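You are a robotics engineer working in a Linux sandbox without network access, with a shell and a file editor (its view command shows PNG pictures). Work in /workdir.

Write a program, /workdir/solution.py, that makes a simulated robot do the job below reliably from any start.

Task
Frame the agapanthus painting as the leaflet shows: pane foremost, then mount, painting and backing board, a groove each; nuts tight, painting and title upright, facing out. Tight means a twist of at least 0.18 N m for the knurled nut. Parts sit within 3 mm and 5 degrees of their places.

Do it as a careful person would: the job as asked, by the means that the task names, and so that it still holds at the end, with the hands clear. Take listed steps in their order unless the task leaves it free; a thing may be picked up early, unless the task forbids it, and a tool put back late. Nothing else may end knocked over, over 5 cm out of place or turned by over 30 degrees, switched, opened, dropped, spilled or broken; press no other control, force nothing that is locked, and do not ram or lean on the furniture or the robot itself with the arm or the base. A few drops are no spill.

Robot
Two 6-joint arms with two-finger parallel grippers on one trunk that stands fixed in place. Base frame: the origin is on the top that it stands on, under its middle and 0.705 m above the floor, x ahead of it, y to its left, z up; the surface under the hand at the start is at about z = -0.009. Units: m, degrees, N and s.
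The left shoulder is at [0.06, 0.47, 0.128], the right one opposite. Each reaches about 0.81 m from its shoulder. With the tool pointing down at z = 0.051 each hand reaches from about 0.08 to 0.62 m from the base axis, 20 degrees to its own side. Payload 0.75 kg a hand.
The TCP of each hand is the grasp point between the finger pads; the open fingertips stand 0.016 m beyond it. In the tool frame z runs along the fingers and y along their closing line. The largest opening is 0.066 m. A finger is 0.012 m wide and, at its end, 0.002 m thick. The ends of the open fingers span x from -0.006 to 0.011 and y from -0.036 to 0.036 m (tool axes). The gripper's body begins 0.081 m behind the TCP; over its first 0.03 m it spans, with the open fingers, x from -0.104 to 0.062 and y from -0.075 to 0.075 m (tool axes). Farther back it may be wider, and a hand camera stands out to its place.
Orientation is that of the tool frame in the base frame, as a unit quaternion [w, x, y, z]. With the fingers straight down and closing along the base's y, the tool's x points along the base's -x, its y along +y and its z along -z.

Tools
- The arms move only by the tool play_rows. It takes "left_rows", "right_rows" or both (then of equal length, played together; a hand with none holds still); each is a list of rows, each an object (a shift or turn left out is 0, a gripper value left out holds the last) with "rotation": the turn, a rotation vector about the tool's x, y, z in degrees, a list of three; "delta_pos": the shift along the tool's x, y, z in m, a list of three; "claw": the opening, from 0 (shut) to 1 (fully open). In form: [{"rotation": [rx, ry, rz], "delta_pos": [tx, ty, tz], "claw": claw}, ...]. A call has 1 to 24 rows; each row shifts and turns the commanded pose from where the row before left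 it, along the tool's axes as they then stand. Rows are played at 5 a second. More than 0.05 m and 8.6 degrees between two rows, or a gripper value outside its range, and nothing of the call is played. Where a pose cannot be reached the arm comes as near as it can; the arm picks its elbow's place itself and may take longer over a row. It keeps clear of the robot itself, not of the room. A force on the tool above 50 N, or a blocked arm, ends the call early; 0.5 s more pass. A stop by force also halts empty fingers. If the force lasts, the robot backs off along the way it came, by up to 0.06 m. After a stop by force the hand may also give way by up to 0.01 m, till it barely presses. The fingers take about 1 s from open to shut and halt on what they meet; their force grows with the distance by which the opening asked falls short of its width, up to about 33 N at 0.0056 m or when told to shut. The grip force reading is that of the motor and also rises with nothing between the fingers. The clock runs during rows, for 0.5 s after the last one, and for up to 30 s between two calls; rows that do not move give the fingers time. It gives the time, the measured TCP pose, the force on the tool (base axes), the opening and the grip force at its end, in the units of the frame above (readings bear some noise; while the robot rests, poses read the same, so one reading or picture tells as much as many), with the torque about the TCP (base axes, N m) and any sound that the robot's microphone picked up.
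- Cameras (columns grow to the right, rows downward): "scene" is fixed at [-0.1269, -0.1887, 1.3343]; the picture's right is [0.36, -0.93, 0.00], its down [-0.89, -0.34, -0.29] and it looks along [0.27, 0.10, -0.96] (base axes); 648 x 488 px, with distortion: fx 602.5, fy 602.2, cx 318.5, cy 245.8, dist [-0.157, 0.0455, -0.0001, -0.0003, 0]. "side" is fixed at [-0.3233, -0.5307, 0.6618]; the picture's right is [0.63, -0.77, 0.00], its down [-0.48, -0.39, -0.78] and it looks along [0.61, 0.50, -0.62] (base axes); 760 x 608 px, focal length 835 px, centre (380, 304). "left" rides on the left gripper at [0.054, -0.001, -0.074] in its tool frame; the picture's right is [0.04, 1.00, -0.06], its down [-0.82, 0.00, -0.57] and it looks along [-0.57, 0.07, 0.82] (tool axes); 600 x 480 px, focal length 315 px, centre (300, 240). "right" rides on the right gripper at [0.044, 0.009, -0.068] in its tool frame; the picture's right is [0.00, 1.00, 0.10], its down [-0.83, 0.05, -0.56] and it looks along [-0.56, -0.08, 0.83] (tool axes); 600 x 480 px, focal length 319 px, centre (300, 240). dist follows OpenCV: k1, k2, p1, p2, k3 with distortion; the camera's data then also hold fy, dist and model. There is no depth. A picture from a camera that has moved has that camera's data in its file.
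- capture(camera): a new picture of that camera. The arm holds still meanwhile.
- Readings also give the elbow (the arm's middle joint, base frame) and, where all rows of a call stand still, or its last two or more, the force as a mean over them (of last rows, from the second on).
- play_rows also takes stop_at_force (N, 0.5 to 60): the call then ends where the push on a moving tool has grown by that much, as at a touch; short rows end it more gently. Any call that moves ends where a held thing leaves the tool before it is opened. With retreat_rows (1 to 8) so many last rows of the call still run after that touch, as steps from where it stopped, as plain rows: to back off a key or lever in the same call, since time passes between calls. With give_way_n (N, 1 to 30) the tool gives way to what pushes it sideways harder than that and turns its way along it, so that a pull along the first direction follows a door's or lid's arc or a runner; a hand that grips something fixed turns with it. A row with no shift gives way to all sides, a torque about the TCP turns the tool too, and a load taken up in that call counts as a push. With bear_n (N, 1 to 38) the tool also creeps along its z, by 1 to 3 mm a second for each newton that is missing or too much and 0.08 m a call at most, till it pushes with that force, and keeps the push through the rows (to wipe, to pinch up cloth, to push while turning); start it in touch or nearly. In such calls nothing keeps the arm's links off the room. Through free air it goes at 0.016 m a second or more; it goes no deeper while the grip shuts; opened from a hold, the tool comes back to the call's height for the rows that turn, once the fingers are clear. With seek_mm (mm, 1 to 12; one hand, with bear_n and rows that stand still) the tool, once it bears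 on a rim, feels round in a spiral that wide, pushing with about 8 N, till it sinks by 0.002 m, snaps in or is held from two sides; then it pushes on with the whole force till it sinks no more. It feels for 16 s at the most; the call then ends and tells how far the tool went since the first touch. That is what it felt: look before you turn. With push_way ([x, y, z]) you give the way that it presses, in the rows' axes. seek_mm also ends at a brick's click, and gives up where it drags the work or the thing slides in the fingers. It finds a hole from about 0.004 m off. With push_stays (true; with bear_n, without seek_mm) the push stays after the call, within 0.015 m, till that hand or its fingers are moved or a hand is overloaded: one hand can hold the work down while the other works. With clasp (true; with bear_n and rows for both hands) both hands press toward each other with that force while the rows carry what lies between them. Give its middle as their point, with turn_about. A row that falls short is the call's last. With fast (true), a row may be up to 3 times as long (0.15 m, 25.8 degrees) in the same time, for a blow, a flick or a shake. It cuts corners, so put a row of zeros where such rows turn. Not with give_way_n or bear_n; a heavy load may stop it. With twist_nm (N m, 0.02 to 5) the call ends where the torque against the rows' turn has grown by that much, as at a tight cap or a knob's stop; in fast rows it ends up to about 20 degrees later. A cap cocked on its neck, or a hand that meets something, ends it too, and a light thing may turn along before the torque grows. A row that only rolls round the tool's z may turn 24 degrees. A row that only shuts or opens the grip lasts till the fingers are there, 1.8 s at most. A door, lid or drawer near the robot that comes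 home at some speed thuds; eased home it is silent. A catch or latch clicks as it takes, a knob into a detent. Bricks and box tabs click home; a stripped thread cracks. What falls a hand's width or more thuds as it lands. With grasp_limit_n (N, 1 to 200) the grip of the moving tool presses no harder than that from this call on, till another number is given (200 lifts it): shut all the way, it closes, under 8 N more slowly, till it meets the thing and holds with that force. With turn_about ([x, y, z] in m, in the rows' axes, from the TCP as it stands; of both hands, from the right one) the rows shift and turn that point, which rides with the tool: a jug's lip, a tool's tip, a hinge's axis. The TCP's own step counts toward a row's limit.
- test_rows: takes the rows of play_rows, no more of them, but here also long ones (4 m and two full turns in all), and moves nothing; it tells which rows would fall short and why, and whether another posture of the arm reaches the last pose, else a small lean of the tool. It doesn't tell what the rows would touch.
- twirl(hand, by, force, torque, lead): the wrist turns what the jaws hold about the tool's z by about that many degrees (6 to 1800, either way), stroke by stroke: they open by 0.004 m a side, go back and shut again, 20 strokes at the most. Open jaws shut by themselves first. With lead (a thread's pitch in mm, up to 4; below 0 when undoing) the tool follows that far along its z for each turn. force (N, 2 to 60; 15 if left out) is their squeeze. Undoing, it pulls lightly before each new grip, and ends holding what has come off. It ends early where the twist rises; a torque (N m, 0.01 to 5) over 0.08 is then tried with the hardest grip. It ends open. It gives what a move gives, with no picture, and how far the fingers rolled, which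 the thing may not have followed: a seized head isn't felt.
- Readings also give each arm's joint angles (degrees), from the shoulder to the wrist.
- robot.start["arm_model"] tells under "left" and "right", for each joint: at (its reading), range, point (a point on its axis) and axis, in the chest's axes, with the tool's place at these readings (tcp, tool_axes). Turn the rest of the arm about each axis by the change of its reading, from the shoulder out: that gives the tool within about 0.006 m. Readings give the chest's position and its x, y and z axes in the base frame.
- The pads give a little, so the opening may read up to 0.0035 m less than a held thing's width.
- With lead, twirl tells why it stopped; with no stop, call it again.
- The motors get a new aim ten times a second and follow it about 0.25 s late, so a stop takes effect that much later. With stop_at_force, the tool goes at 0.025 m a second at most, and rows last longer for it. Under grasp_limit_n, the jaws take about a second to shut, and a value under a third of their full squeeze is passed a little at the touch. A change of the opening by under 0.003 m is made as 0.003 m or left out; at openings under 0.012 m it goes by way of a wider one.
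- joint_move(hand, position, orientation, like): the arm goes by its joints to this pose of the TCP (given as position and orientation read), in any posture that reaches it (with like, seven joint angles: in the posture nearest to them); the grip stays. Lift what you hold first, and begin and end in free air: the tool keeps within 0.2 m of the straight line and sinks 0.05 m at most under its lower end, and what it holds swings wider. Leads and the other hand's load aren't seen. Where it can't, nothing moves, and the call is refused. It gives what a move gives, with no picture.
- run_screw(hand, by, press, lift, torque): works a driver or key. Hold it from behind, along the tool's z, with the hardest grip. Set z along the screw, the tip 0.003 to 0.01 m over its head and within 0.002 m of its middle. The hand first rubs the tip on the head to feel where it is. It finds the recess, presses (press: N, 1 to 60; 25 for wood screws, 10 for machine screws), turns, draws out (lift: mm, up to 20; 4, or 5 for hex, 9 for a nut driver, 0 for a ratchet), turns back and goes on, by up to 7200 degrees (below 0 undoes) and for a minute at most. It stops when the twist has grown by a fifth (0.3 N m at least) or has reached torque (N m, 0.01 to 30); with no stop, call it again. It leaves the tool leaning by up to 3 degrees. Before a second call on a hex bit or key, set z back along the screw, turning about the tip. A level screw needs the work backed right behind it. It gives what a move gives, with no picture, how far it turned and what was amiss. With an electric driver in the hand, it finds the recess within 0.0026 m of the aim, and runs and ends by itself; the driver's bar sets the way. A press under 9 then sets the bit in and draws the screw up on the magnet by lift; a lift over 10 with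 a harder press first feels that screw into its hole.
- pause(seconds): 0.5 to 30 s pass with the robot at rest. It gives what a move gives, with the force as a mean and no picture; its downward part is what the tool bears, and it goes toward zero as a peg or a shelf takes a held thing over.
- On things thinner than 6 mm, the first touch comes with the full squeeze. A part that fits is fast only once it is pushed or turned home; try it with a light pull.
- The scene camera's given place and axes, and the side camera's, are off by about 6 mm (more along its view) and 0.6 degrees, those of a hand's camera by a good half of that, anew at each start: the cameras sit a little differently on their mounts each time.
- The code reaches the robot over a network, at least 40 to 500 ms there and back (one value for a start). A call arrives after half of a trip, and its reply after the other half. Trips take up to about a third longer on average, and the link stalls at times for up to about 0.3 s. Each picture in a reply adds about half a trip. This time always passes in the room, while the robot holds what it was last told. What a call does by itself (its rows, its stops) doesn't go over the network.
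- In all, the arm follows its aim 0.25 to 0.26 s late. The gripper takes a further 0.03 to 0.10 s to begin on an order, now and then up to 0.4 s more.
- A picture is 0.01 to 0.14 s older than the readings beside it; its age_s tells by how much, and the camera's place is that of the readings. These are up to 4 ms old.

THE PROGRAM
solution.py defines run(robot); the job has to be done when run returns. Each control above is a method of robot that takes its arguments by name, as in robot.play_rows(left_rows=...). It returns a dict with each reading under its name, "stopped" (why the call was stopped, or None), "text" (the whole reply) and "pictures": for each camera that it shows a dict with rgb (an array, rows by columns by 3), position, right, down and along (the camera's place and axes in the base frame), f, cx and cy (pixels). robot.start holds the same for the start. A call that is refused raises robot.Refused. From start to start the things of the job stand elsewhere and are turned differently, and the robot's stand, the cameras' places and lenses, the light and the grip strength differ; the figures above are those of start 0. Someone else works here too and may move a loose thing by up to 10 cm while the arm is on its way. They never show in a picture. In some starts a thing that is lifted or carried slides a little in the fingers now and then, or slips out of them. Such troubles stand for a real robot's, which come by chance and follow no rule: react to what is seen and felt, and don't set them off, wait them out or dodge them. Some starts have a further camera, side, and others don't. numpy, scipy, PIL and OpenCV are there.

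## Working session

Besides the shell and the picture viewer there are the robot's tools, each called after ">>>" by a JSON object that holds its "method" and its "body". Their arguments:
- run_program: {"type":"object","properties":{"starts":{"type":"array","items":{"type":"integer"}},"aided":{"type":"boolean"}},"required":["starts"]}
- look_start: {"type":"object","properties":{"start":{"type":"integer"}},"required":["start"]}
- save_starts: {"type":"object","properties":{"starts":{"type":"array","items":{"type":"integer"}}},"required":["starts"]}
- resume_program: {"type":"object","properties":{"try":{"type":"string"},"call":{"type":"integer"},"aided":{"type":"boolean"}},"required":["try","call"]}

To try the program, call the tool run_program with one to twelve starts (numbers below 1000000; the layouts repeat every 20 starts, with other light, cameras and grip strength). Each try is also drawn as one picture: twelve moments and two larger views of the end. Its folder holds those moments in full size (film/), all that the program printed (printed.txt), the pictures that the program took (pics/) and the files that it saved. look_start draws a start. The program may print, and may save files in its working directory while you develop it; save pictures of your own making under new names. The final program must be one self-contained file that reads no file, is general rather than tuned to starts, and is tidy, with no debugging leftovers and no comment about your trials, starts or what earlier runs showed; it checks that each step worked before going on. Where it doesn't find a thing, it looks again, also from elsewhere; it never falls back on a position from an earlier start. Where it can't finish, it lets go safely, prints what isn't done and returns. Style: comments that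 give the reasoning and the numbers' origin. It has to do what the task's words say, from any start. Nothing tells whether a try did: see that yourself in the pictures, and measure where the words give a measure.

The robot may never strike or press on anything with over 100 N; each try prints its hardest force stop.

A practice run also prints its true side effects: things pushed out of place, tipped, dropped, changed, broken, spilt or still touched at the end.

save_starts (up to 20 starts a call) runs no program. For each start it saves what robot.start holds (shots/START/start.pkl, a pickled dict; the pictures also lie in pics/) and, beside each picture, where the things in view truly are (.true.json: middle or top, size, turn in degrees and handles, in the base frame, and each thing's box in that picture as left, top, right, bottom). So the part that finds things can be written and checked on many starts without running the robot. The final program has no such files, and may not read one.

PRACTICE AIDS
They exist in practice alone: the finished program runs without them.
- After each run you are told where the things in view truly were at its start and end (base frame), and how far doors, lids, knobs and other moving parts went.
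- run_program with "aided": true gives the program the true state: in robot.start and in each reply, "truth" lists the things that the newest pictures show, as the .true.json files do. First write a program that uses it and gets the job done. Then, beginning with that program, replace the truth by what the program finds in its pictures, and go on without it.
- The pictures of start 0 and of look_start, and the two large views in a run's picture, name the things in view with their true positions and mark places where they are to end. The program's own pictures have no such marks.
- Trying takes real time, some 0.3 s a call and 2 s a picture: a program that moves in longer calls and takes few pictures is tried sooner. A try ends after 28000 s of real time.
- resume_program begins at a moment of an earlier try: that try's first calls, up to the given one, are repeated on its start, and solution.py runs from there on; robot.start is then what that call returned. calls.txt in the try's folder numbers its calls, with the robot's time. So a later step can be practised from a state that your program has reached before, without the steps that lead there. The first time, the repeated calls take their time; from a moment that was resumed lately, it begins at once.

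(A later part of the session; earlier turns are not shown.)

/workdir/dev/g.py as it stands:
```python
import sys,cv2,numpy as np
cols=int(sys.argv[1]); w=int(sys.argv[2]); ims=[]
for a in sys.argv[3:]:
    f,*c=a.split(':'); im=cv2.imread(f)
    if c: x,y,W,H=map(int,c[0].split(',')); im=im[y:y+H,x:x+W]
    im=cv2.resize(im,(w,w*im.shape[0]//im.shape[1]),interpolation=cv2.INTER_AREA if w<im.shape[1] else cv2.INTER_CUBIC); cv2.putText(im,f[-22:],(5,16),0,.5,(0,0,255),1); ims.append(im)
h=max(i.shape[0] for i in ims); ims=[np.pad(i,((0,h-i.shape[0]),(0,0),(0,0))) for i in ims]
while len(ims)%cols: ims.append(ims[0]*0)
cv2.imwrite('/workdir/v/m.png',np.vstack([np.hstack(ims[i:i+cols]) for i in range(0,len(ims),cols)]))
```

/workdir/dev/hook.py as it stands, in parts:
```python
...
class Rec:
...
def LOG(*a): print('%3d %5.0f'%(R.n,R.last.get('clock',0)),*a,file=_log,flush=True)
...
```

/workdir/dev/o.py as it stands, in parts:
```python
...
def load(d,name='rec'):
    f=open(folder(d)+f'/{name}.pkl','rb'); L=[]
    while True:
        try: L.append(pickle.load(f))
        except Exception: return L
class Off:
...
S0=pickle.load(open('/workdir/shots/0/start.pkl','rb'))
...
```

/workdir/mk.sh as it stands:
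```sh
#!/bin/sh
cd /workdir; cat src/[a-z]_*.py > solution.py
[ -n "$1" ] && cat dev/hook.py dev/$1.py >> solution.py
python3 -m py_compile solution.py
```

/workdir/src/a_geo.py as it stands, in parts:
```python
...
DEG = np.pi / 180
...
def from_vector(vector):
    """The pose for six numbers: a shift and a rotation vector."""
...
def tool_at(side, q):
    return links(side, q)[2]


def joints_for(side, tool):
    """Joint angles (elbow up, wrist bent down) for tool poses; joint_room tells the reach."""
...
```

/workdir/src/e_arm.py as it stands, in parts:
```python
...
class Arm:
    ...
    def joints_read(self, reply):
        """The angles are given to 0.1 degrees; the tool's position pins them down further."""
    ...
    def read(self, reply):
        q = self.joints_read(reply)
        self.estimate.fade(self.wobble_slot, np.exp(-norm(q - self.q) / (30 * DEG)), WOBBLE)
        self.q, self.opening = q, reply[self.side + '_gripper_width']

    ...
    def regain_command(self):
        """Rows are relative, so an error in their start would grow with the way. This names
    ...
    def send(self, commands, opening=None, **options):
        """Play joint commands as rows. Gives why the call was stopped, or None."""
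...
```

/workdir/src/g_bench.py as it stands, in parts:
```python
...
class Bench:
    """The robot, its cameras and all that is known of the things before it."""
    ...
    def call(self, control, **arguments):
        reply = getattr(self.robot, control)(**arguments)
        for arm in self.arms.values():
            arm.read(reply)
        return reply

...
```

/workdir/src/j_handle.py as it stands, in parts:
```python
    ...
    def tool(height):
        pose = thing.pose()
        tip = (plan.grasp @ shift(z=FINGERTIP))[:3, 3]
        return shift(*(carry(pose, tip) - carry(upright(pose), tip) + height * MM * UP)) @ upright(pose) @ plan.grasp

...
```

```bash
cd /workdir && sed -n '/=====/,$p' runs/010_start29/log.txt | grep -v travel | sed 's/  */ /g' | cut -c1-150
```

```text
 28 84 ===== backing board
 31 93 look r rrck 95 fram 99 hold 99 moun 80 back 99 titl 99
 32 95 settle r [ 0.9 -0.7 0. -0.1 0.1 0.2] -> True (0 calls 0.0s)
 33 95 look r rrck 96 fram 96 moun 88 back 97 titl 99
 38 102 settle r [-1. 0.6 -0.8 0.3 -0.6 -0. ] -> True (4 calls 0.0s)
 39 104 gripped 0.0021 33.4
 40 104 look r rrck 94 hold 87 fram 99 moun 70 back 99
 46 126 look l fram 88 lrck 94 rrck 96 hold 91 rail 74 moun 73 back 99 titl 83 pane 82
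 46 126 rel [ 1.3 -5.1 41.3 -0.3 3.5 -0.2] doubt [3 6 6 3 4 4] inhand [-2.4 -0.2 0.9 -0.4 0.3 -0.8]
 47 126 look r fram 95 rail 99 lrck 90 seco 89 back 99 pain 93 pane 76
 47 126 rel [ 1.4 -5.2 41.3 -0.2 3.5 -0.1] doubt [3 2 4 3 4 4] inhand [-2.1 -0.5 0.8 -0.4 0.3 -0.8]
 49 129 look l fram 88 lrck 96 rrck 93 hold 90 rail 70 moun 73 back 94 titl 83 pane 78
 49 129 rel [ 0.7 -0.5 8.6 0.5 0.6 0.2] doubt [3 2 4 3 3 4] inhand [-2.2 -0.4 0.7 -0.3 0.4 -0.7]
 52 140 look l fram 79 rrck 89 lrck 86 firs 99 moun 68 back 99 pain 94
 52 140 rel [ 0.7 -1.4 7.5 -0.2 0.6 0.5] doubt [5 8 7 5 4 7] inhand [-2.1 -1.4 -0.2 -1. 0.4 -0.4]
 53 140 look r fram 97 rail 99 lrck 94 back 90 pane 82
 53 140 rel [ 0.7 -0.9 7.7 0.3 0.6 0.1] doubt [4 2 4 5 4 6] inhand [-2.1 -0.8 -0. -0.5 0.4 -0.8]
 62 153 settle r [-0.1 0.5 -0.3 -0.2 0.1 0. ] -> True (9 calls 0.0s)
 63 153 look l fram 82 rrck 84 lrck 88 firs 99 moun 69 back 85 pain 94
 63 153 rel [ 0. 0.5 3.2 -0. 0.4 0.1] doubt [3 3 4 3 3 5] inhand [-2. -0.8 0. -0.6 0.4 -0.8]
 64 153 look r fram 96 rail 97 lrck 90 back 91 pane 74
 64 153 rel [-0. 0.7 3.2 0. 0.4 0. ] doubt [3 2 4 3 3 5] inhand [-2. -0.7 0.1 -0.5 0.4 -0.8]
 75 167 settle r [ 0.4 0.6 -0.6 0.4 0.1 -0.1] -> True (11 calls 0.0s)
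 76 167 look l fram 81 rrck 85 lrck 89 firs 99 moun 66 back 82 pain 90
 76 167 rel [ 0.5 0.5 3. 0.6 0.3 -0.1] doubt [3 2 3 3 3 4] inhand [-2. -0.8 0.2 -0.5 0.4 -0.8]
 77 169 dip [-0.6 0.7 -1.5 0.3 0.2 -0.1] [-7.4, -9.4, -1.8]
 78 171 dip [-0.5 0.8 -7.5 -0. -0.4 -0.1] [-10.4, -13.8, -7.8]
 79 171 look l fram 79 rrck 84 lrck 87 firs 99 moun 66 back 84 pain 90
 79 171 rel [-0.2 0.4 -6.9 -0.1 -0.5 0.5] doubt [6 9 9 6 5 8] inhand [-1.6 -1.2 0.8 -0.6 0.2 -0.2]
 80 171 look r fram 95 rail 99 lrck 92 back 91
 80 171 rel [-0.4 0.7 -6.4 -0.1 -0.4 0.1] doubt [5 2 4 5 4 7] inhand [-1.7 -0.8 1.2 -0.6 0.3 -0.6]
 82 176 look l fram 64 rrck 83 lrck 88 rail 97 moun 77 back 75 pain 94
 82 176 rel [ -0.6 0.5 -87.6 0.4 0.3 -0.1] doubt [5 3 4 6 4 7] inhand [-1.7 -0.8 1.2 -0.6 0.2 -0.6]
 85 180 look l fram 62 rrck 83 lrck 93 rail 97 firs 99 back 55 moun 66 pain 81
 85 180 rel [ 0. -0.1 -104.2 0.2 -0. -0.1] doubt [ 6 6 12 6 6 12] inhand [ -5.8 13. 82.3 0.2 -150. 0.3]
 86 180 look r fram 92 rail 99 lrck 91 back 99
 86 180 rel [ -0.2 -0. -103.5 0. -0.2 0. ] doubt [4 4 7 4 4 6] inhand [ -5.9 13.1 81.7 -0. -150.2 0. ]
 86 180 ===== painting
 90 194 look l lrck 79 seco 99 fram 91 pain 95 pane 99
 92 197 settle l [ 0.9 0.1 -0.7 0.4 0.2 -0.2] -> True (1 calls 0.0s)
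 93 197 look l lrck 79 seco 99 pain 96 pane 94
 95 201 settle l [ 0. -0. -0.9 -0.3 0.1 -0.1] -> True (1 calls 0.0s)
 96 202 gripped 0.0026 33.7
 97 202 look l lrck 87 seco 77 pain 77 pane 87
104 229 look r fram 93 rrck 95 rail 71 lrck 89 hold 99 moun 81 back 90 pain 99
104 229 rel [-0.1 0.5 41. 3.2 -4. 5.6] doubt [ 5 3 6 4 7 10] inhand [ 0.7 1.1 -0.5 0.5 -0.2 0.6]
105 229 look l fram 92 rail 96 rrck 91 pain 99 moun 56
105 229 rel [-0.1 0.5 41. 3.2 -4. 5.7] doubt [5 3 5 4 4 6] inhand [ 0.8 1.1 -0.5 0.5 -0.2 0.6]
107 232 look r fram 96 rrck 94 rail 71 hold 99 moun 80 back 99 pain 92
107 232 rel [ 0.2 -1.7 7.1 0.4 -0.7 0.1] doubt [3 3 5 3 3 5] inhand [ 1. 1. -0.5 0.4 -0.3 0.6]
110 242 look r fram 96 lrck 90 rail 99 rrck 92 seco 88 back 97 pain 95 moun 42
110 242 rel [ 0.1 -1.6 7.1 0.4 -0.7 0.1] doubt [2 2 4 2 2 2] inhand [ 0.9 1.1 -0.5 0.5 -0.3 0.6]
111 242 look l fram 91 rail 97 rrck 97 back 70 pain 99
111 242 rel [ 0. -1.7 7.1 0.5 -0.7 0.1] doubt [2 2 4 2 2 2] inhand [ 0.8 1.2 -0.6 0.5 -0.3 0.6]
114 247 settle l [ 0.2 0.4 -0.7 -0.1 -0.2 0. ] -> True (3 calls 0.0s)
115 247 look r fram 94 lrck 90 rail 99 rrck 92 seco 88 back 96 pain 85 moun 42
115 247 rel [ 0.1 0.5 2.8 0.2 -0.4 -0. ] doubt [2 2 3 2 2 2] inhand [ 0.7 1.2 -0.5 0.5 -0.3 0.6]
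116 247 look l fram 86 rail 97 rrck 95 back 72 pain 99
116 247 rel [ 0. 0.4 2.7 0.2 -0.4 0. ] doubt [2 2 3 2 2 2] inhand [ 0.8 1.2 -0.5 0.6 -0.3 0.6]
116 247 settle l [ 0.1 0.5 -0.7 -0.1 -0.2 0. ] -> True (0 calls 0.0s)
117 247 look r fram 94 lrck 88 rail 99 rrck 92 seco 88 back 96 pain 90 moun 42
117 247 rel [-0. 0.5 2.7 0.2 -0.4 0. ] doubt [2 1 3 2 2 2] inhand [ 0.8 1.2 -0.5 0.6 -0.2 0.6]
118 249 dip [-0.1 0.8 -6.4 -0.5 0.3 0.1] [-0.4, 1.9, 2.1]
119 249 look r fram 93 lrck 91 rail 99 rrck 92 seco 88 back 74 pain 99 moun 42
119 249 rel [-0.1 0.8 -6.4 -0.5 0.3 0.1] doubt [2 1 3 2 2 2] inhand [ 0.8 1.2 -0.5 0.6 -0.2 0.6]
120 249 look l fram 84 rail 99 rrck 92 pain 99 back 92
120 249 rel [-0. 0.9 -6.4 -0.5 0.3 0.1] doubt [2 1 3 2 2 2] inhand [ 0.7 1.2 -0.5 0.5 -0.3 0.6]
122 254 look r fram 91 rail 99 rrck 85 lrck 80 seco 77 back 89 pain 99 moun 42
122 254 rel [ -0.3 -0.2 -92.1 -0.2 -0. -0.1] doubt [3 3 4 3 3 3] inhand [ 0.7 1.2 -0.5 0.6 -0.2 0.6]
125 258 look r fram 90 lrck 83 rail 97 rrck 88 seco 88 back 99 pain 99 moun 42
125 258 rel [ 0. 0. -109.2 -0. 0. 0. ] doubt [ 6 5 15 6 5 15] inhand [ 2.2 -6.1 85.3 176. -0. 37.4]
126 258 look l fram 90 rail 99 rrck 96 back 99 pain 92
126 258 rel [ -0. 0.2 -107.8 -0.3 -0. 0.1] doubt [6 4 7 6 4 6] inhand [ 2.8 -6.3 84. 175.8 -0.2 37.3]
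126 258 ===== mount
128 262 look r rrck 90 hold 95 fram 99 moun 97 titl 84
129 264 settle r [ 0. -0.4 -0.4 0.2 0.3 0.2] -> True (0 calls 0.0s)
130 264 look r rrck 86 hold 99 fram 99 moun 99 titl 92
132 267 settle r [-0.1 -0.5 0.1 0.2 -0.2 -0.1] -> True (1 calls 0.0s)
133 269 gripped 0.0021 33.0
134 269 look r rrck 92 hold 96 fram 91 firs 29 titl 85 moun 99
141 293 look l fram 59 rrck 97 lrck 96 rail 99 hold 89 seco 60 firs 90 moun 63 back 99 pain 99
141 293 rel [ 2.6 4.4 43.1 3.9 3.8 -0.7] doubt [4 3 5 5 3 5] inhand [-0.1 -0.4 0.5 -0.5 0.1 -0.3]
142 293 look r fram 94 rail 97 lrck 99 moun 93 back 99
142 293 rel [ 2.6 4.4 43.1 4. 3.8 -0.8] doubt [3 2 4 4 2 5] inhand [-0.2 -0.2 0.5 -0.4 0.1 -0.4]
144 296 look l fram 68 rrck 96 lrck 93 rail 99 seco 60 hold 90 moun 69 pain 99 back 87
144 296 rel [-0.6 -0.7 8.2 0.3 0.9 0. ] doubt [3 2 4 3 2 5] inhand [-0.3 -0.3 0.4 -0.4 0.1 -0.5]
147 307 look l fram 87 rrck 90 lrck 92 moun 78 pain 94 titl 74
147 307 rel [-1.3 -2.1 8.7 -0.6 1.3 -3.1] doubt [ 3 14 4 3 10 4] inhand [-0.9 -1.5 0.9 -1.2 0.5 -3.6]
148 307 look r fram 89 rail 99 lrck 93 moun 99 back 95 pain 99
148 307 rel [-1.1 -4.1 8.7 -1.3 1.2 -1.1] doubt [3 2 3 3 4 4] inhand [-0.7 -3.7 1. -1.9 0.4 -1.6]
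156 318 settle r [-0.1 0.5 0.5 -1. 0.5 -0.1] -> True (8 calls 0.0s)
157 318 look l fram 89 rrck 89 lrck 92 moun 69 titl 90
157 318 rel [-0.3 0.4 4. -0.9 0.8 -0.2] doubt [2 3 3 2 4 3] inhand [-0.8 -3.8 1. -1.9 0.4 -1.7]
158 318 look r fram 84 rail 99 lrck 95 moun 99 back 94 pain 94
158 318 rel [-0.3 0.5 4. -0.9 0.9 -0.1] doubt [2 2 3 2 3 3] inhand [-0.7 -3.7 0.9 -1.9 0.4 -1.6]
159 320 settle r [ 0.3 0.3 -0.5 -1.2 0.4 -0.2] -> True (1 calls 0.0s)
160 320 look l fram 87 rrck 89 lrck 92 moun 65 titl 90
160 320 rel [ 0.2 0.2 3. -1. 0.7 -0.3] doubt [2 2 2 2 3 2] inhand [-0.8 -3.7 0.9 -1.9 0.4 -1.6]
161 322 dip [-0.6 0.1 0.6 -1.1 0.6 -0.2] [-10.3, -14.3, -1.0]
162 323 dip [-1.1 0.3 0.7 -1.2 0.6 -0.2] [-7.0, -10.8, 0.1]
163 325 dip [-1.6 0.6 0.5 -1.3 0.6 -0.2] [-10.1, -15.5, -1.8]
164 325 look l fram 88 rrck 89 lrck 92 moun 64 titl 90
164 325 rel [-1.6 0.6 0.5 -1.3 0.6 -0.2] doubt [2 2 2 2 3 2] inhand [-0.7 -3.7 0.9 -1.9 0.3 -1.6]
165 325 look r fram 86 rail 99 lrck 95 moun 99 back 99 pain 94
165 325 rel [-1.7 0.5 0.6 -1.3 0.6 -0.1] doubt [2 1 2 2 2 2] inhand [-0.7 -3.7 0.9 -1.9 0.3 -1.6]
166 329 STOP play_rows stopped in row 17 (right hand): the held thing left the tool; the commanded pose is now the measured one
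167 329 look l fram 89 rrck 84 lrck 95 moun 31 pain 69 back 64 titl 49
167 329 rel [-11. -2.2 -60. 1.1 2.7 0.7] doubt [3 3 3 3 3 3] inhand [-0.6 -3.7 0.9 -1.9 0.3 -1.6]
170 333 look l fram 89 rrck 85 lrck 92 moun 40 pain 80 back 84 titl 57
170 333 rel [ -0. -0. -109.1 0. -0. 0. ] doubt [ 6 6 30 6 6 30] inhand [ -2.3 -0.9 85.3 -0. -156. 0. ]
171 333 look r fram 60 rail 97 lrck 95 moun 60 pain 84 back 93
171 333 rel [ -0. 0.1 -109. -0.1 -0. -0. ] doubt [ 6 5 30 6 4 30] inhand [ -2.3 -0.8 85.2 -0. -156. -0.1]
171 333 ===== pane
174 342 look l lrck 82 seco 66 fram 99 rail 99 pane 92
176 345 settle l [-0.2 -0.1 -0.7 -0.3 0.3 -0.4] -> True (1 calls 0.0s)
177 345 look l lrck 84 seco 55 pane 99
179 348 settle l [-0.1 0.3 -0.1 -0.4 0. 0.2] -> True (1 calls 0.0s)
180 350 gripped 0.0021 33.2
181 350 look l lrck 80 seco 60
189 375 look r fram 81 lrck 86 rrck 90 rail 72 seco 82 moun 44 pain 93 back 96 pane 68
189 375 rel [ 0.7 -0.8 45.2 3.5 -4.2 1.9] doubt [5 4 9 5 7 7] inhand [ 0.6 3.4 -0.4 2.5 -0.3 1.6]
190 375 look l fram 81 rrck 95 rail 99 hold 70 back 99 pain 99 moun 72 pane 83
190 375 rel [ 0.8 -0.8 45.5 3.3 -4.2 1.9] doubt [4 3 7 4 4 4] inhand [ 0.7 3.5 -0.3 2.2 -0.3 1.6]
192 378 look r fram 80 lrck 78 rrck 95 rail 72 seco 93 moun 51 pain 87 back 92 pane 85
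192 378 rel [-3.3 -2.4 9. -1.5 0.4 -1.1] doubt [ 6 4 11 7 7 11] inhand [-1.9 -0.5 -0.8 -0.1 0.7 0.1]
196 396 look r fram 91 lrck 87 rrck 90 seco 82 moun 43 pain 74 pane 99
196 396 rel [-2.3 -2.2 9.1 -1.5 -0.1 -0.9] doubt [2 3 3 3 5 3] inhand [-0.9 -0.3 -0.7 -0.1 0.3 0.2]
197 396 look l fram 88 rail 96 rrck 97 back 99 pain 85 moun 86 pane 99
197 396 rel [-2.3 -2.1 9.1 -1.5 -0.1 -0.9] doubt [2 3 3 2 4 2] inhand [-0.8 -0.1 -0.7 -0. 0.3 0.2]
199 400 settle l [-0.5 -0.2 -0.3 0.1 -0.2 0.2] -> True (2 calls 0.0s)
200 400 look r fram 89 lrck 87 rrck 90 seco 82 moun 47 pain 74 pane 99
200 400 rel [-0.2 -0.3 3.3 0.3 -0.5 0.3] doubt [2 3 2 2 4 2] inhand [-0.6 -0.2 -0.6 -0. 0.2 0.3]
201 400 look l fram 93 rail 96 rrck 93 back 99 pain 94 moun 68 pane 91
201 400 rel [-0.2 -0.2 3.3 0.3 -0.6 0.3] doubt [2 3 2 2 4 2] inhand [-0.7 -0.2 -0.6 -0. 0.2 0.3]
201 400 settle l [-0.1 -0.2 -0.2 0.1 -0.3 0.3] -> True (0 calls 0.0s)
202 400 look r fram 91 lrck 86 rrck 90 seco 82 moun 45 pain 74 pane 99
202 400 rel [-0.1 -0.3 3.3 0.3 -0.6 0.3] doubt [2 2 2 2 3 2] inhand [-0.6 -0.3 -0.6 -0.1 0.2 0.3]
203 403 dip [ 0.6 0.5 -6. -0.2 0.1 0.3] [-3.3, 4.5, 0.3]
204 403 look r fram 91 lrck 87 rrck 90 seco 82 moun 42 pain 71 pane 99
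204 403 rel [ 0.6 0.5 -6. -0.3 0.1 0.3] doubt [1 2 2 1 3 2] inhand [-0.7 -0.3 -0.6 -0.1 0.2 0.3]
205 403 look l fram 90 rail 96 rrck 97 back 99 pain 74 moun 92 pane 91
205 403 rel [ 0.5 0.5 -6. -0.3 0.1 0.3] doubt [1 2 2 1 3 2] inhand [-0.6 -0.3 -0.6 -0.1 0.2 0.2]
206 407 STOP play_rows stopped in row 13 (left hand): the force on the tool passed its limit at 54 N (the readings are from after the stop); the comma
207 407 look r fram 89 lrck 97 rrck 90 seco 88 moun 50 pain 66 pane 89
207 407 rel [ 0.8 -0.4 -12. 1. -0.6 0.1] doubt [ 3 6 3 3 16 3] inhand [-7.7 -4.4 -0.6 -2. 4.4 -0.6]
210 411 look r fram 92 lrck 96 rrck 90 seco 88 moun 38 pain 75 pane 99
210 411 rel [ -0. 0. -103.3 -0.1 0.1 -0. ] doubt [6 6 6 6 6 5] inhand [ 4.6 7.9 80.1 176. 0. 37.5]
211 411 look l fram 83 rrck 94 rail 99 hold 70 pain 75 back 95 moun 61 pane 85
211 411 rel [ 0.3 0.1 -103.3 -0. 0.2 0. ] doubt [4 5 4 4 4 4] inhand [ 4.9 7.8 80.2 -176. 0.1 -37.7]
211 411 ===== rail
215 425 STOP play_rows stopped in row 8 (left hand): the force on the tool passed its limit at 62 N (the readings are from after the stop); the comman
```

View /workdir/runs/010_start29/film.png

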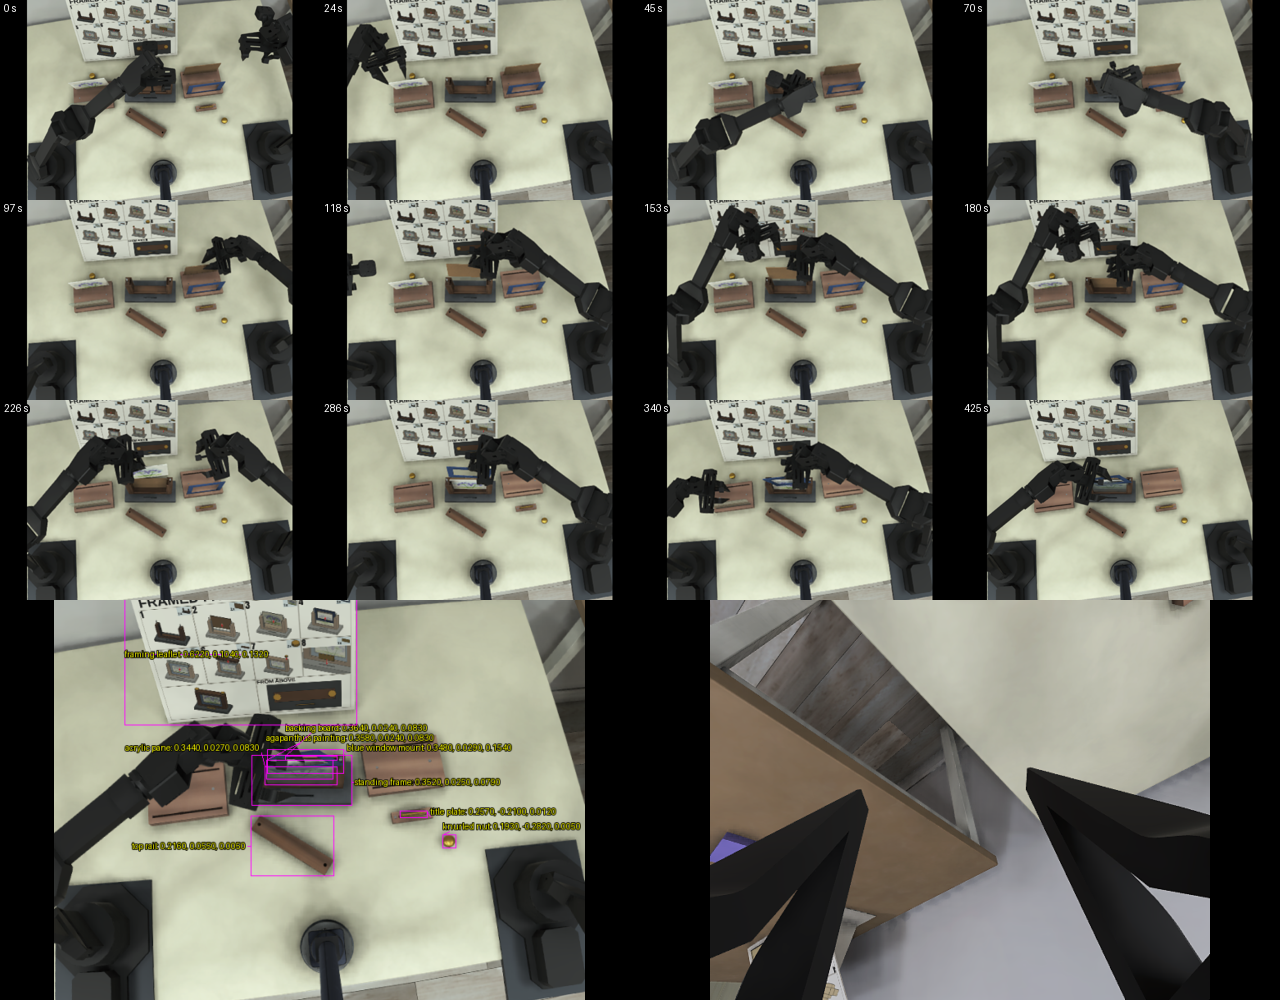

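```bash
cd /workdir && d=runs/010_start29; python3 dev/g.py 2 900 $d/o144.jpg:200,0,900,720 $d/o164.jpg:200,0,900,720 $d/o165.jpg:300,0,600,480 $d/o125.jpg:200,0,900,720
```

```text
(no output)
```

View /workdir/v/m.png

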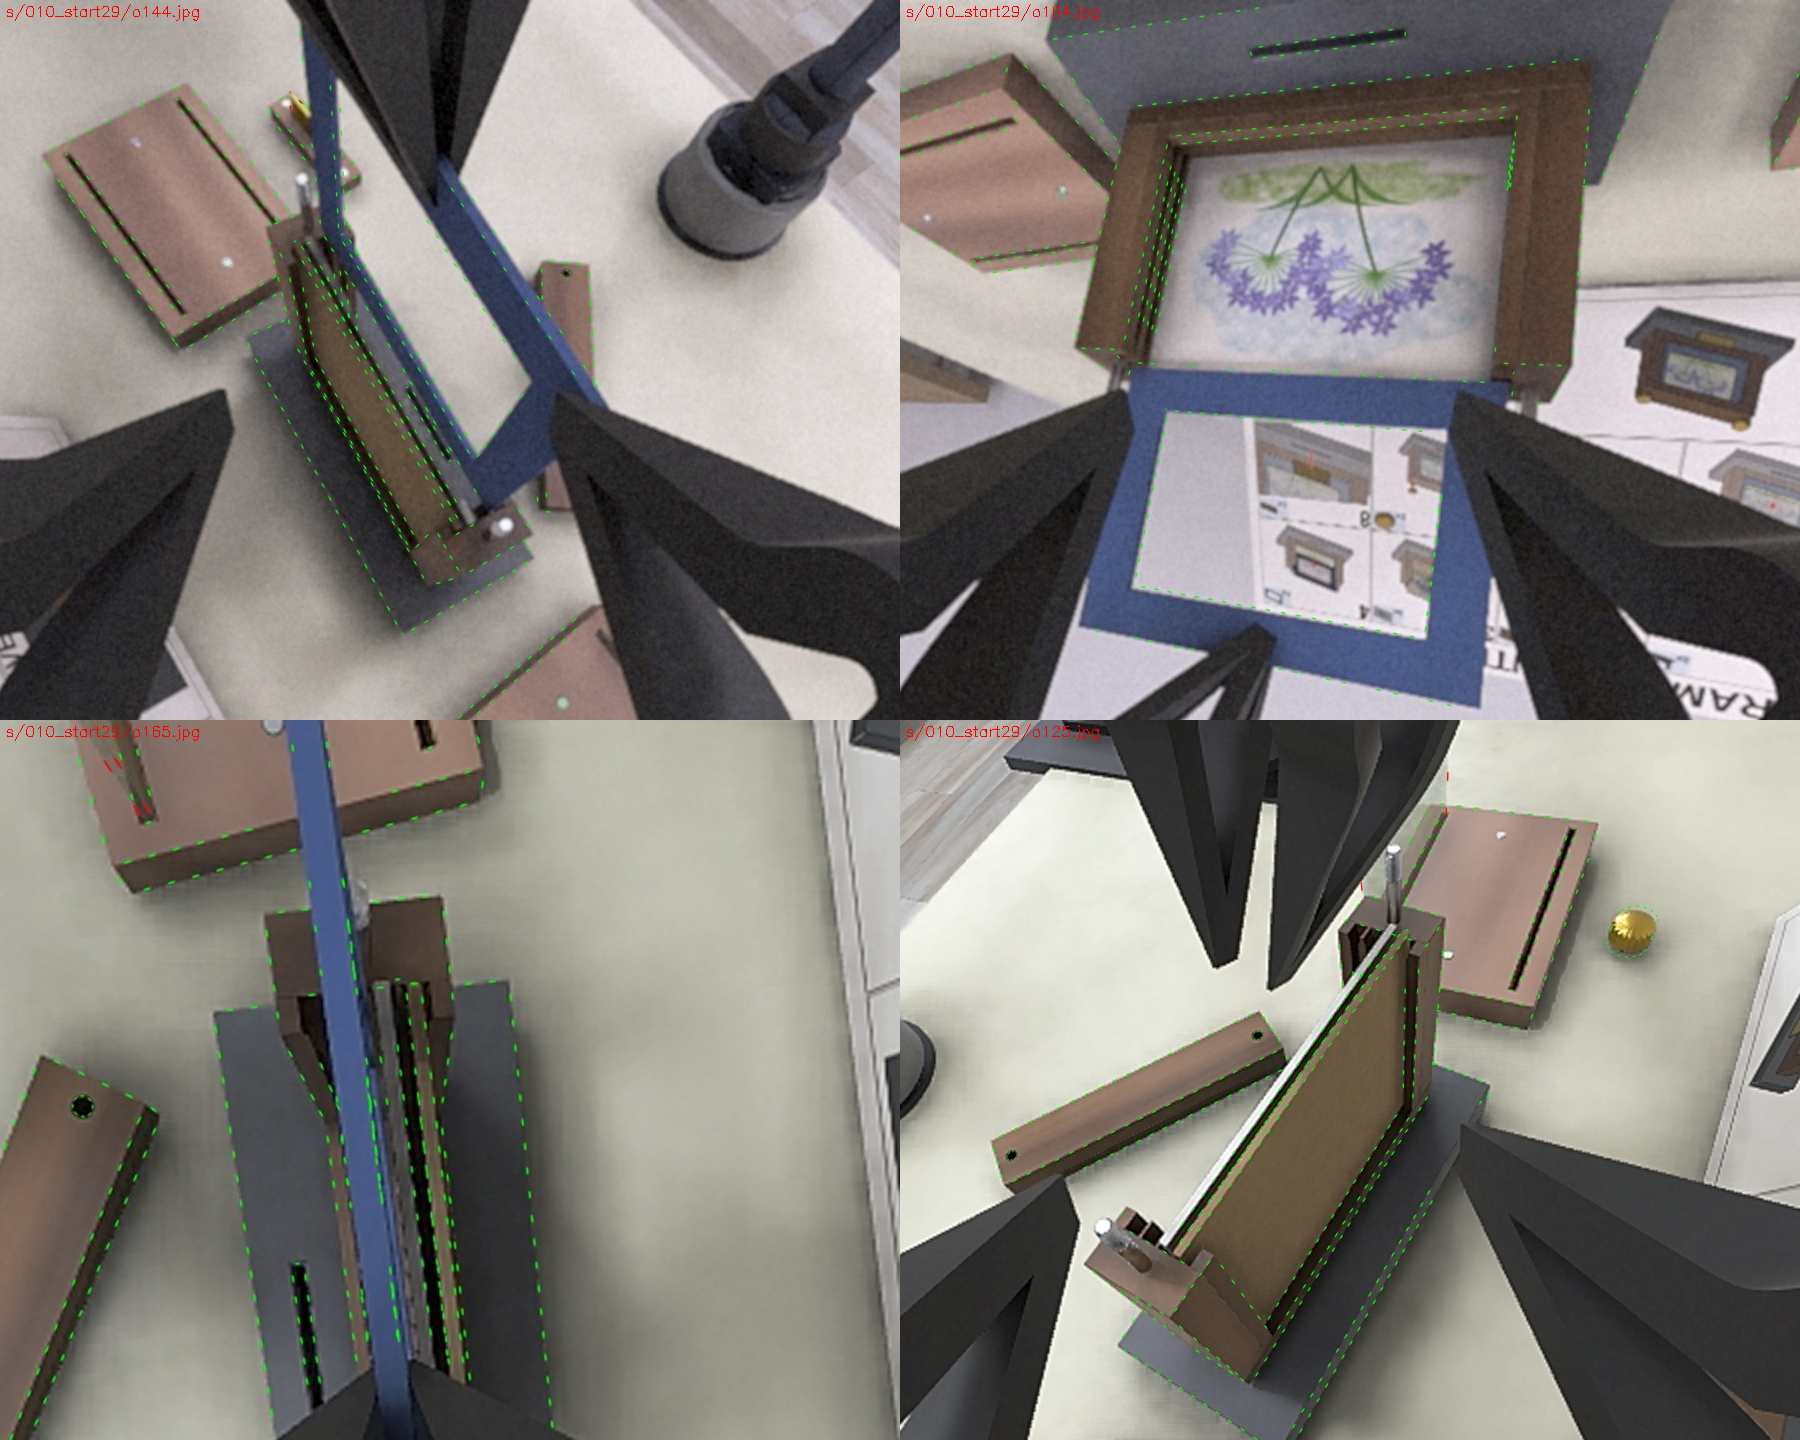

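```bash
cd /workdir && cat > dev/jl.py <<'E'
"""joint log: run side from to -> measured change and (meas - command) per call"""
exec(open('/workdir/dev/o.py').read())
def track(d,side):
    L=load(d); b=Bench(Off(S0)); a=b.arms[side]; q=a.joints_read(L[0][2]); C=tool_at(side,q); out=[]
    for i,(n,kw,r) in enumerate(L):
        if n in('capture','start'): continue
        q2=a.joints_read(r); C0=C
        if n=='joint_move' and kw['hand']==side: C=from_vector(np.r_[kw['position'],Rotation.from_quat(np.roll(kw['orientation'],-1)).as_rotvec()])
        for w in kw.get(side+'_rows',[]): C=C@from_vector(np.r_[w.get('delta_pos',[0,0,0]),np.array(w.get('rotation',[0,0,0]))*DEG])
        if r['stopped'] and side+'_rows' in kw: C=tool_at(side,q2)
        out.append((i,len(kw.get(side+'_rows',[])),q,q2,joints_for(side,C0),joints_for(side,C),r)); q=q2
    return out
if len(sys.argv)>2:
  for side,lo,hi in zip(*[iter(sys.argv[2:])]*3):
    for i,n,q,q2,c0,c,r in track(sys.argv[1],side):
        if int(lo)<=i<=int(hi): print(i,n,'dcmd',np.round((c-c0)/DEG*100).astype(int),'dq',np.round((q2-q)/DEG*100).astype(int),'lag',np.round((q2-c)/DEG*100).astype(int))
    print()
E
OMP_NUM_THREADS=1 python3 dev/jl.py 010_start29 right 54 78 right 143 163 left 112 118 left 198 203
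```

```text
54 3 dcmd [ -16   59 -116    6   27  -10] dq [  5  57 -30  -8  21   3] lag [ 11  49  57 -36  34  26]
55 3 dcmd [  5  12 -22 -27  21  14] dq [ -1  38 -62   0  26  -2] lag [ 5 75 18 -9 39 11]
56 3 dcmd [ -1 -78  17  -9  26  38] dq [-1  1 -6  4 46 27] lag [  4 155  -6   5  59   0]
57 3 dcmd [-28 111 -80  21  46 -11] dq [-24  30 -42  21  28 -25] lag [  9  74  32   4  40 -14]
58 3 dcmd [  9  14 -30  21  28  18] dq [  2   5 -19 -13   6   7] lag [  1  65  44 -30  19 -25]
59 3 dcmd [  2 -90  -8  19   6 -26] dq [ -1  -3 -19  33  25  -2] lag [ -2 153  33 -16  38  -1]
60 4 dcmd [  -1 -173  251   -5 -162  -46] dq [  -1  -25  146   -3 -114  -19] lag [ -1 301 -72 -13  86  26]
61 3 dcmd [  -1    1 -132   -3   51   21] dq [  0 -34   2  -2 -12  -2] lag [  0 265  61 -13  22   3]
62 3 dcmd [  0  92  -3  -2 -12  -2] dq [  3  -1  -2 -12 -21   1] lag [  3 172  62 -23  14   5]
65 3 dcmd [  3  -1 114 -12 -21  42] dq [ 0  2 25 -2 -7 34] lag [ -1 175 -27 -13  28  -3]
66 3 dcmd [   0 -109  -97   -2   -7  -12] dq [ -1   1 -60 -17  16  -3] lag [ -2 284  10 -28  51   6]
67 3 dcmd [ -1 106  85  23  16  -3] dq [  0   1  57  29 -25   2] lag [  0 180 -18 -22  10  10]
68 3 dcmd [   0 -116  -22  -11  -25  -33] dq [  0 -27   2  -5  -7 -45] lag [  0 268   6 -16  28  -1]
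69 3 dcmd [ 0 94 48 -5 -7 38] dq [-1  1 -3 -3 -5 41] lag [ -1 176 -45 -13  30   2]
70 3 dcmd [ -1   1  15  23  -5 -41] dq [  2   2   6  32  -1 -37] lag [  1 177 -54  -5  34   6]
71 3 dcmd [  2   2   9 -28  -1   4] dq [ -1  -6   6 -45   4   0] lag [ -2 168 -57 -22  39   2]
72 3 dcmd [ 27  -6 -44  -8   4  25] dq [ 16   3   8   2 -21  29] lag [-12 177  -4 -12  14   6]
73 3 dcmd [ -13 -109   69    2  -21  -30] dq [  1  -8  45 -29   7   4] lag [  2 278 -28 -43  42  40]
74 3 dcmd [  25  101 -100  -29    7   22] dq [ 17   2  -3 -10 -29   1] lag [ -6 179  69 -24   6  19]
75 3 dcmd [ -10 -120   57  -10  -29  -26] dq [ -2 -20   0 -12   0  -7] lag [  1 279  12 -26  35  38]
77 5 dcmd [ -2 299   0 -12   0  16] dq [ -4  50  -2  19 -18  -8] lag [-1 30 10  5 17 14]
78 5 dcmd [ -4   6  -2  19 -18  -8] dq [ 0 59  1 -2  1  0] lag [  3  83  12 -16  35  22]

143 7 dcmd [ -86  444 -178  211  176  -44] dq [ -51  454 -186  215  178  -62] lag [ 15  39  89  -9 -22   5]
145 0 dcmd [0 0 0 0 0 0] dq [-5  3 -5 11  7 -1] lag [ 10  42  84   2 -16   3]
146 0 dcmd [0 0 0 0 0 0] dq [ 1  1 -1  0 -1  0] lag [ 10  43  83   2 -17   4]
149 4 dcmd [ -36   59   51    7  -27 -165] dq [ -38   72    3    1   27 -150] lag [ 9 56 35 -4 37 19]
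150 3 dcmd [ 12 -96 -94   1  27  44] dq [  3   4 -80  18  17   3] lag [ -1 156  48  14  27 -22]
151 3 dcmd [  3 120  90  -8  17 -19] dq [ -4  -3  62   2 -16  -2] lag [-8 33 20 24 -6 -5]
152 3 dcmd [  -4 -229  -17   -2  -65  -30] dq [  2 -19  23 -19 -61 -12] lag [ -2 243  59   7  -2  13]
153 3 dcmd [  2 101  23   8  47  42] dq [  1 -10  52  19 -11 -11] lag [ -3 131  89  17 -60 -40]
154 3 dcmd [  1 -10 -25  -6  12 -28] dq [  0  -1   0 -14  46  -3] lag [ -4 141 114  10 -26 -15]
155 3 dcmd [  0 119 -51  12 -15  -3] dq [ -1   0 -40  -7   1   2] lag [ -4  22 124  -9 -10 -10]
156 3 dcmd [ -1  10 -19  -7   1  47] dq [  0   4 -15   1 -18  26] lag [ -4  16 128  -1 -29 -30]
159 3 dcmd [   0 -115  124    1  -18  -19] dq [-2  0 15  1  1  8] lag [ -6 130  19  -1 -10  -3]
161 5 dcmd [ -2 209 -51   1   1   8] dq [  2  31 -10   6  -5  -1] lag [ -2 -48  60   4 -16 -11]
162 5 dcmd [  2   7 -10   6  -5  -1] dq [ -6  25 -44  13  22   0] lag [-10 -30  27  11  11 -11]
163 5 dcmd [ -6  26 -44  13  22   0] dq [  0  28 -46   1  24   2] lag [ -4 -28  25  -1  13  -8]

112 3 dcmd [  9  50   0  12 -25  14] dq [ -2  47 -11  -2  -5   7] lag [-22  28  44   5  18 -34]
113 3 dcmd [   9 -102   31   -2   -5   11] dq [ 20   0 -28  -3  43  10] lag [-12 130 -15   4  66 -36]
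114 3 dcmd [-11 131 -79  -3  43 -34] dq [  1  30  -5  -4 -24   5] lag [ 0 29 59  2 -1  3]
118 5 dcmd [  1 103  39  -4 -24   5] dq [ 3 99  0  1 -3 -1] lag [ 2 25 19  8 20 -4]

198 7 dcmd [ -91 -407  490  122 -472  -22] dq [ -77 -165  388  128 -421  -17] lag [ 56 207 -55 -41  65   6]
199 3 dcmd [  9  -8   5  10  28 -41] dq [ -1 -20  22   5   3 -36] lag [ 46 195 -38 -47  41  11]
203 5 dcmd [ -1 343 -46   5   3  -3] dq [ -2 101   5   6 -25  -1] lag [ 44 -47  13 -45  13  13]
```

```bash
cd /workdir && OMP_NUM_THREADS=1 python3 dev/jl.py 010_start29 right 50 51 left 108 109 left 193 195; cat > dev/t_slow.py <<'E'

def run(robot):
    global R
    R=Rec(robot); b=Bench(R); a=b.arms['right']
    q=np.array([10,22,50,25,85,10])*DEG
    a.regain_command(); a.send(np.linspace(a.command,q,20)[1:])
    def mv(dq,n,rest=0):
        q0=a.q.copy(); c=a.command+np.array(dq)*DEG
        a.send(np.vstack([np.linspace(a.command,c,n+1)[1:]]+[c]*rest)); LOG(n,dq,'dq',np.round((a.q-q0)/DEG*100).astype(int),'lag',np.round((a.q-c)/DEG*100).astype(int))
    for n in (2,8,22):
        for s in (-1,1,-1,1): mv([0,3.5*s,0,0,0,0],n)
    for k in range(2): mv([0]*6,10)
    for j,d in ((0,.1),(2,.2),(4,.15),(3,.15)):
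        for s in (1,1,1,1,1,1,-1,-1,-1,-1,-1,-1): mv((np.eye(6)[j]*d*s).tolist(),4)
E
./mk.sh t_slow
```

```text
50 0 dcmd [0 0 0 0 0 0] dq [0 1 1 0 0 0] lag [-11  51 -28 -23  40  13]
51 0 dcmd [0 0 0 0 0 0] dq [0 0 0 0 0 0] lag [-11  51 -28 -23  40  13]

108 0 dcmd [0 0 0 0 0 0] dq [0 0 0 0 0 0] lag [-12  30  55  19  -2 -27]
109 0 dcmd [0 0 0 0 0 0] dq [0 0 0 0 0 0] lag [-12  30  55  19  -2 -27]

193 0 dcmd [0 0 0 0 0 0] dq [ 1  1 -1  0  0  0] lag [ 41 -35  47 -47  14   2]
194 0 dcmd [0 0 0 0 0 0] dq [0 0 0 0 0 0] lag [ 41 -35  47 -47  14   2]
195 0 dcmd [0 0 0 0 0 0] dq [0 0 0 0 0 0] lag [ 41 -35  47 -47  14   2]
```

>>> {"method": "run_program", "body": {"starts": [29], "aided": true}}

```text
start 29: the program ran to its end; ended at 137 s after 64 calls; force stops 0; side effects: none; picture: runs/011_start29/film.png
truly, at the start (base frame, m): standing frame middle [0.351, 0.026, 0.079], turned -96.0 degrees; acrylic pane middle [0.303, 0.276, 0.055], turned -87.0 degrees; blue window mount middle [0.329, -0.207, 0.055], turned -87.0 degrees; agapanthus painting middle [0.393, 0.28, 0.055], turned -87.0 degrees; backing board middle [0.416, -0.203, 0.055], turned -87.0 degrees; top rail middle [0.216, 0.055, 0.005], turned 53.0 degrees; title plate middle [0.257, -0.21, 0.012], turned -87.0 degrees; knurled nut middle [0.451, 0.284, 0.005], turned 162.0 degrees; knurled nut middle [0.193, -0.282, 0.005], turned -141.0 degrees; framing leaflet middle [0.622, 0.104, 0.132], turned -91.0 degrees
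truly, at the end (base frame, m): standing frame middle [0.351, 0.026, 0.079], turned -96.0 degrees; acrylic pane middle [0.303, 0.276, 0.055], turned -87.0 degrees; blue window mount middle [0.329, -0.207, 0.055], turned -87.0 degrees; agapanthus painting middle [0.393, 0.28, 0.055], turned -87.0 degrees; backing board middle [0.416, -0.203, 0.055], turned -87.0 degrees; top rail middle [0.216, 0.055, 0.005], turned 53.0 degrees; title plate middle [0.257, -0.21, 0.012], turned -87.0 degrees; knurled nut middle [0.451, 0.284, 0.005], turned 162.0 degrees; knurled nut middle [0.193, -0.282, 0.005], turned -141.0 degrees; framing leaflet middle [0.622, 0.104, 0.132], turned -91.0 degrees
```

```bash
cd /workdir && sed 's/-\?0\.0\b/0/g; s/,//g' runs/011_start29/log.txt | cut -c11-
```

```text
2 [0 -3.5 0 0 0 0] dq [   2 -147   -6   15  -41  -13] lag [ 18 241  70 -24  -5  14]
2 [0 3.5 0 0 0 0] dq [ -2 152 -19   3  10   4] lag [ 16  43  51 -21   5  17]
2 [0 -3.5 0 0 0 0] dq [  -7 -142  -25   14   19   -6] lag [  9 252  26  -7  24  11]
2 [0 3.5 0 0 0 0] dq [  0 146   1 -11  -4  -4] lag [  9  48  27 -18  20   8]
8 [0 -3.5 0 0 0 0] dq [  -6 -158   -9    0   18   -7] lag [  3 240  19 -18  38   1]
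8 [0 3.5 0 0 0 0] dq [ -4 149  11   6 -22 -14] lag [  0  39  29 -12  17 -14]
8 [0 -3.5 0 0 0 0] dq [  -2 -157   11   23    4   -1] lag [ -2 232  40  11  21 -15]
8 [0 3.5 0 0 0 0] dq [  1 130  40 -22 -25  -9] lag [ -1  12  80 -11  -4 -24]
22 [0 -3.5 0 0 0 0] dq [   0 -146  -48   12   16   31] lag [ -1 216  32   1  12   8]
22 [0 3.5 0 0 0 0] dq [ -1 135  48 -39 -39  -2] lag [ -2   1  80 -39 -27   5]
22 [0 -3.5 0 0 0 0] dq [   3 -129  -73    1   52    5] lag [  1 222   7 -37  24  10]
22 [0 3.5 0 0 0 0] dq [  3 136  65  25 -22 -25] lag [  4   8  73 -12   2 -14]
10 [0 0 0 0 0 0] dq [0 0 0 0 0 0] lag [  4   8  73 -12   2 -14]
10 [0 0 0 0 0 0] dq [0 0 0 0 0 0] lag [  4   8  73 -12   2 -14]
4 [0.1 0 0 0 0 0] dq [-2 18 -2  1 -2 -3] lag [ -7  27  70 -11   0 -17]
4 [0.1 0 0 0 0 0] dq [ 1  0  0 -2  0 11] lag [-17  26  70 -13   0  -6]
4 [0.1 0 0 0 0 0] dq [ 0  1 -2  1  0 -7] lag [-27  28  68 -12  -1 -13]
4 [0.1 0 0 0 0 0] dq [14 -3  4  4  4 13] lag [-23  25  73  -8   3   1]
4 [0.1 0 0 0 0 0] dq [ 15   0  17  -2 -33   2] lag [-17  24  89 -11 -30   2]
4 [0.1 0 0 0 0 0] dq [  0   4  32   3 -12 -33] lag [-27  28 122  -7 -42 -30]
4 [-0.1 0 0 0 0 0] dq [0 0 0 0 0 0] lag [-17  28 122  -7 -42 -30]
4 [-0.1 0 0 0 0 0] dq [0 0 0 0 0 0] lag [ -7  28 122  -7 -42 -30]
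4 [-0.1 0 0 0 0 0] dq [0 0 0 0 0 0] lag [  3  28 122  -7 -42 -30]
4 [-0.1 0 0 0 0 0] dq [ 1  0 -1 -5 11  2] lag [ 14  28 120 -13 -31 -28]
4 [-0.1 0 0 0 0 0] dq [0 0 0 0 0 0] lag [ 24  28 120 -13 -31 -28]
4 [-0.1 0 0 0 0 0] dq [-23  -1 -23   3  28   1] lag [ 11  27  97 -10  -3 -27]
4 [0 0 0.2 0 0 0] dq [-3  0  0  0  1 -1] lag [  8  27  77 -10  -3 -29]
4 [0 0 0.2 0 0 0] dq [  0  -4  45   1 -29 -18] lag [  8  24 102  -9 -32 -47]
4 [0 0 0.2 0 0 0] dq [ 0  0  1  2  2 42] lag [  8  24  83  -8 -30  -5]
4 [0 0 0.2 0 0 0] dq [ 3  1 24 -1 -5  6] lag [ 11  25  87  -9 -35   1]
4 [0 0 0.2 0 0 0] dq [ -4  -1  51   0 -21   2] lag [  7  24 118  -9 -56   3]
4 [0 0 0.2 0 0 0] dq [ 1  1 50  0  5 -9] lag [  8  24 148  -9 -51  -6]
4 [0 0 -0.2 0 0 0] dq [ 0  3 -8  0  5  1] lag [  8  27 160  -8 -46  -5]
4 [0 0 -0.2 0 0 0] dq [ -1  -2 -42   4  24   5] lag [  6  26 137  -4 -22   0]
4 [0 0 -0.2 0 0 0] dq [  0   0 -21  -2  -2   2] lag [  6  26 136  -7 -24   2]
4 [0 0 -0.2 0 0 0] dq [  4   0 -49  -2  18  -4] lag [ 10  25 107  -9  -5  -1]
4 [0 0 -0.2 0 0 0] dq [  0   4 -22  -2 -12   7] lag [ 10  29 105 -11 -17   6]
4 [0 0 -0.2 0 0 0] dq [ 0  0 -1  0  1 -6] lag [ 10  29 124 -11 -16   0]
4 [0 0 0 0 0.15 0] dq [0 0 0 0 0 0] lag [ 10  29 124 -11 -31   0]
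4 [0 0 0 0 0.15 0] dq [0 0 0 0 0 0] lag [ 10  29 124 -11 -46   0]
4 [0 0 0 0 0.15 0] dq [0 0 0 0 0 0] lag [ 10  29 124 -11 -61   0]
4 [0 0 0 0 0.15 0] dq [ -1   2 -39 -36  45  13] lag [  9  32  85 -47 -31  13]
4 [0 0 0 0 0.15 0] dq [ -1  40 -85  21  97   4] lag [  7  72   0 -25  51  17]
4 [0 0 0 0 0.15 0] dq [1 0 0 0 0 0] lag [  8  72   0 -25  35  17]
4 [0 0 0 0 -0.15 0] dq [0 0 0 0 0 0] lag [  8  72   0 -25  50  17]
4 [0 0 0 0 -0.15 0] dq [0 0 0 0 0 0] lag [  8  72   0 -25  65  17]
4 [0 0 0 0 -0.15 0] dq [  0   0  13  -4 -55 -24] lag [  9  72  13 -30  26  -7]
4 [0 0 0 0 -0.15 0] dq [0 0 0 0 0 0] lag [  9  72  13 -30  41  -7]
4 [0 0 0 0 -0.15 0] dq [-1  2 -6  1  3  1] lag [  8  74   7 -29  59  -6]
4 [0 0 0 0 -0.15 0] dq [  0  -2   3  -5 -16  24] lag [  8  72  10 -34  59  18]
4 [0 0 0 0.15 0 0] dq [  0   0  65  28 -51 -16] lag [  8  72  75 -21   8   2]
4 [0 0 0 0.15 0 0] dq [ 0  0 -1  0  0  0] lag [  8  72  74 -36   8   2]
4 [0 0 0 0.15 0 0] dq [ -2  -1   3  40 -19 -10] lag [  6  71  77 -10 -11  -8]
4 [0 0 0 0.15 0 0] dq [0 0 0 0 0 0] lag [  6  71  77 -25 -11  -8]
4 [0 0 0 0.15 0 0] dq [0 0 0 0 0 0] lag [  6  71  77 -40 -11  -8]
4 [0 0 0 0.15 0 0] dq [-3 -1  2 37 -3  5] lag [  3  70  80 -18 -14  -3]
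4 [0 0 0 -0.15 0 0] dq [ 0  2 -5  0  3  1] lag [  3  72  75  -3 -10  -2]
4 [0 0 0 -0.15 0 0] dq [-1  0  0  0  0  0] lag [  2  72  75  12 -10  -3]
4 [0 0 0 -0.15 0 0] dq [  2   3  -3 -36   0   0] lag [  4  75  73  -9 -10  -3]
4 [0 0 0 -0.15 0 0] dq [ 1 -1  0 -2 -2 -7] lag [  4  74  73   4 -12 -10]
4 [0 0 0 -0.15 0 0] dq [-1  0  0  0  0  0] lag [  3  74  73  19 -12 -11]
4 [0 0 0 -0.15 0 0] dq [ -3  -2   4   1  -2 -12] lag [  1  72  77  35 -14 -23]
```

```bash
cd /workdir && cat > dev/t_slow.py <<'E'

def run(robot):
    global R
    R=Rec(robot); b=Bench(R); a=b.arms['right']
    q=np.array([10,22,50,25,85,10])*DEG
    a.regain_command(); a.send(np.linspace(a.command,q,20)[1:])
    def mv(dq):
        q0=a.q.copy(); c=a.command+np.array(dq)*DEG; tool=tool_at(a.side,c); a.command=c
        b.call('joint_move', hand=a.side, position=tool[:3, 3].tolist(),
                orientation=np.roll(Rotation.from_matrix(tool[:3, :3]).as_quat(), 1).tolist(),
                like=np.insert(c * a.signs / DEG, 2, 0).tolist())
        LOG(dq,'dq',np.round((a.q-q0)/DEG*100).astype(int),'lag',np.round((a.q-c)/DEG*100).astype(int))
    for s in (0,-1,1,-1,1,-1,1): mv([0,3.5*s,0,0,0,0])
    for j,d in ((1,.1),(0,.1),(2,.25),(4,.15)):
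        for s in (1,1,1,1,1,1,-1,-1,-1,-1,-1,-1)[:4 if j==1 else 12]: mv((np.eye(6)[j]*d*s).tolist())
    print(R.last['text'][:200])
E
./mk.sh t_slow
```

```text
(no output)
```

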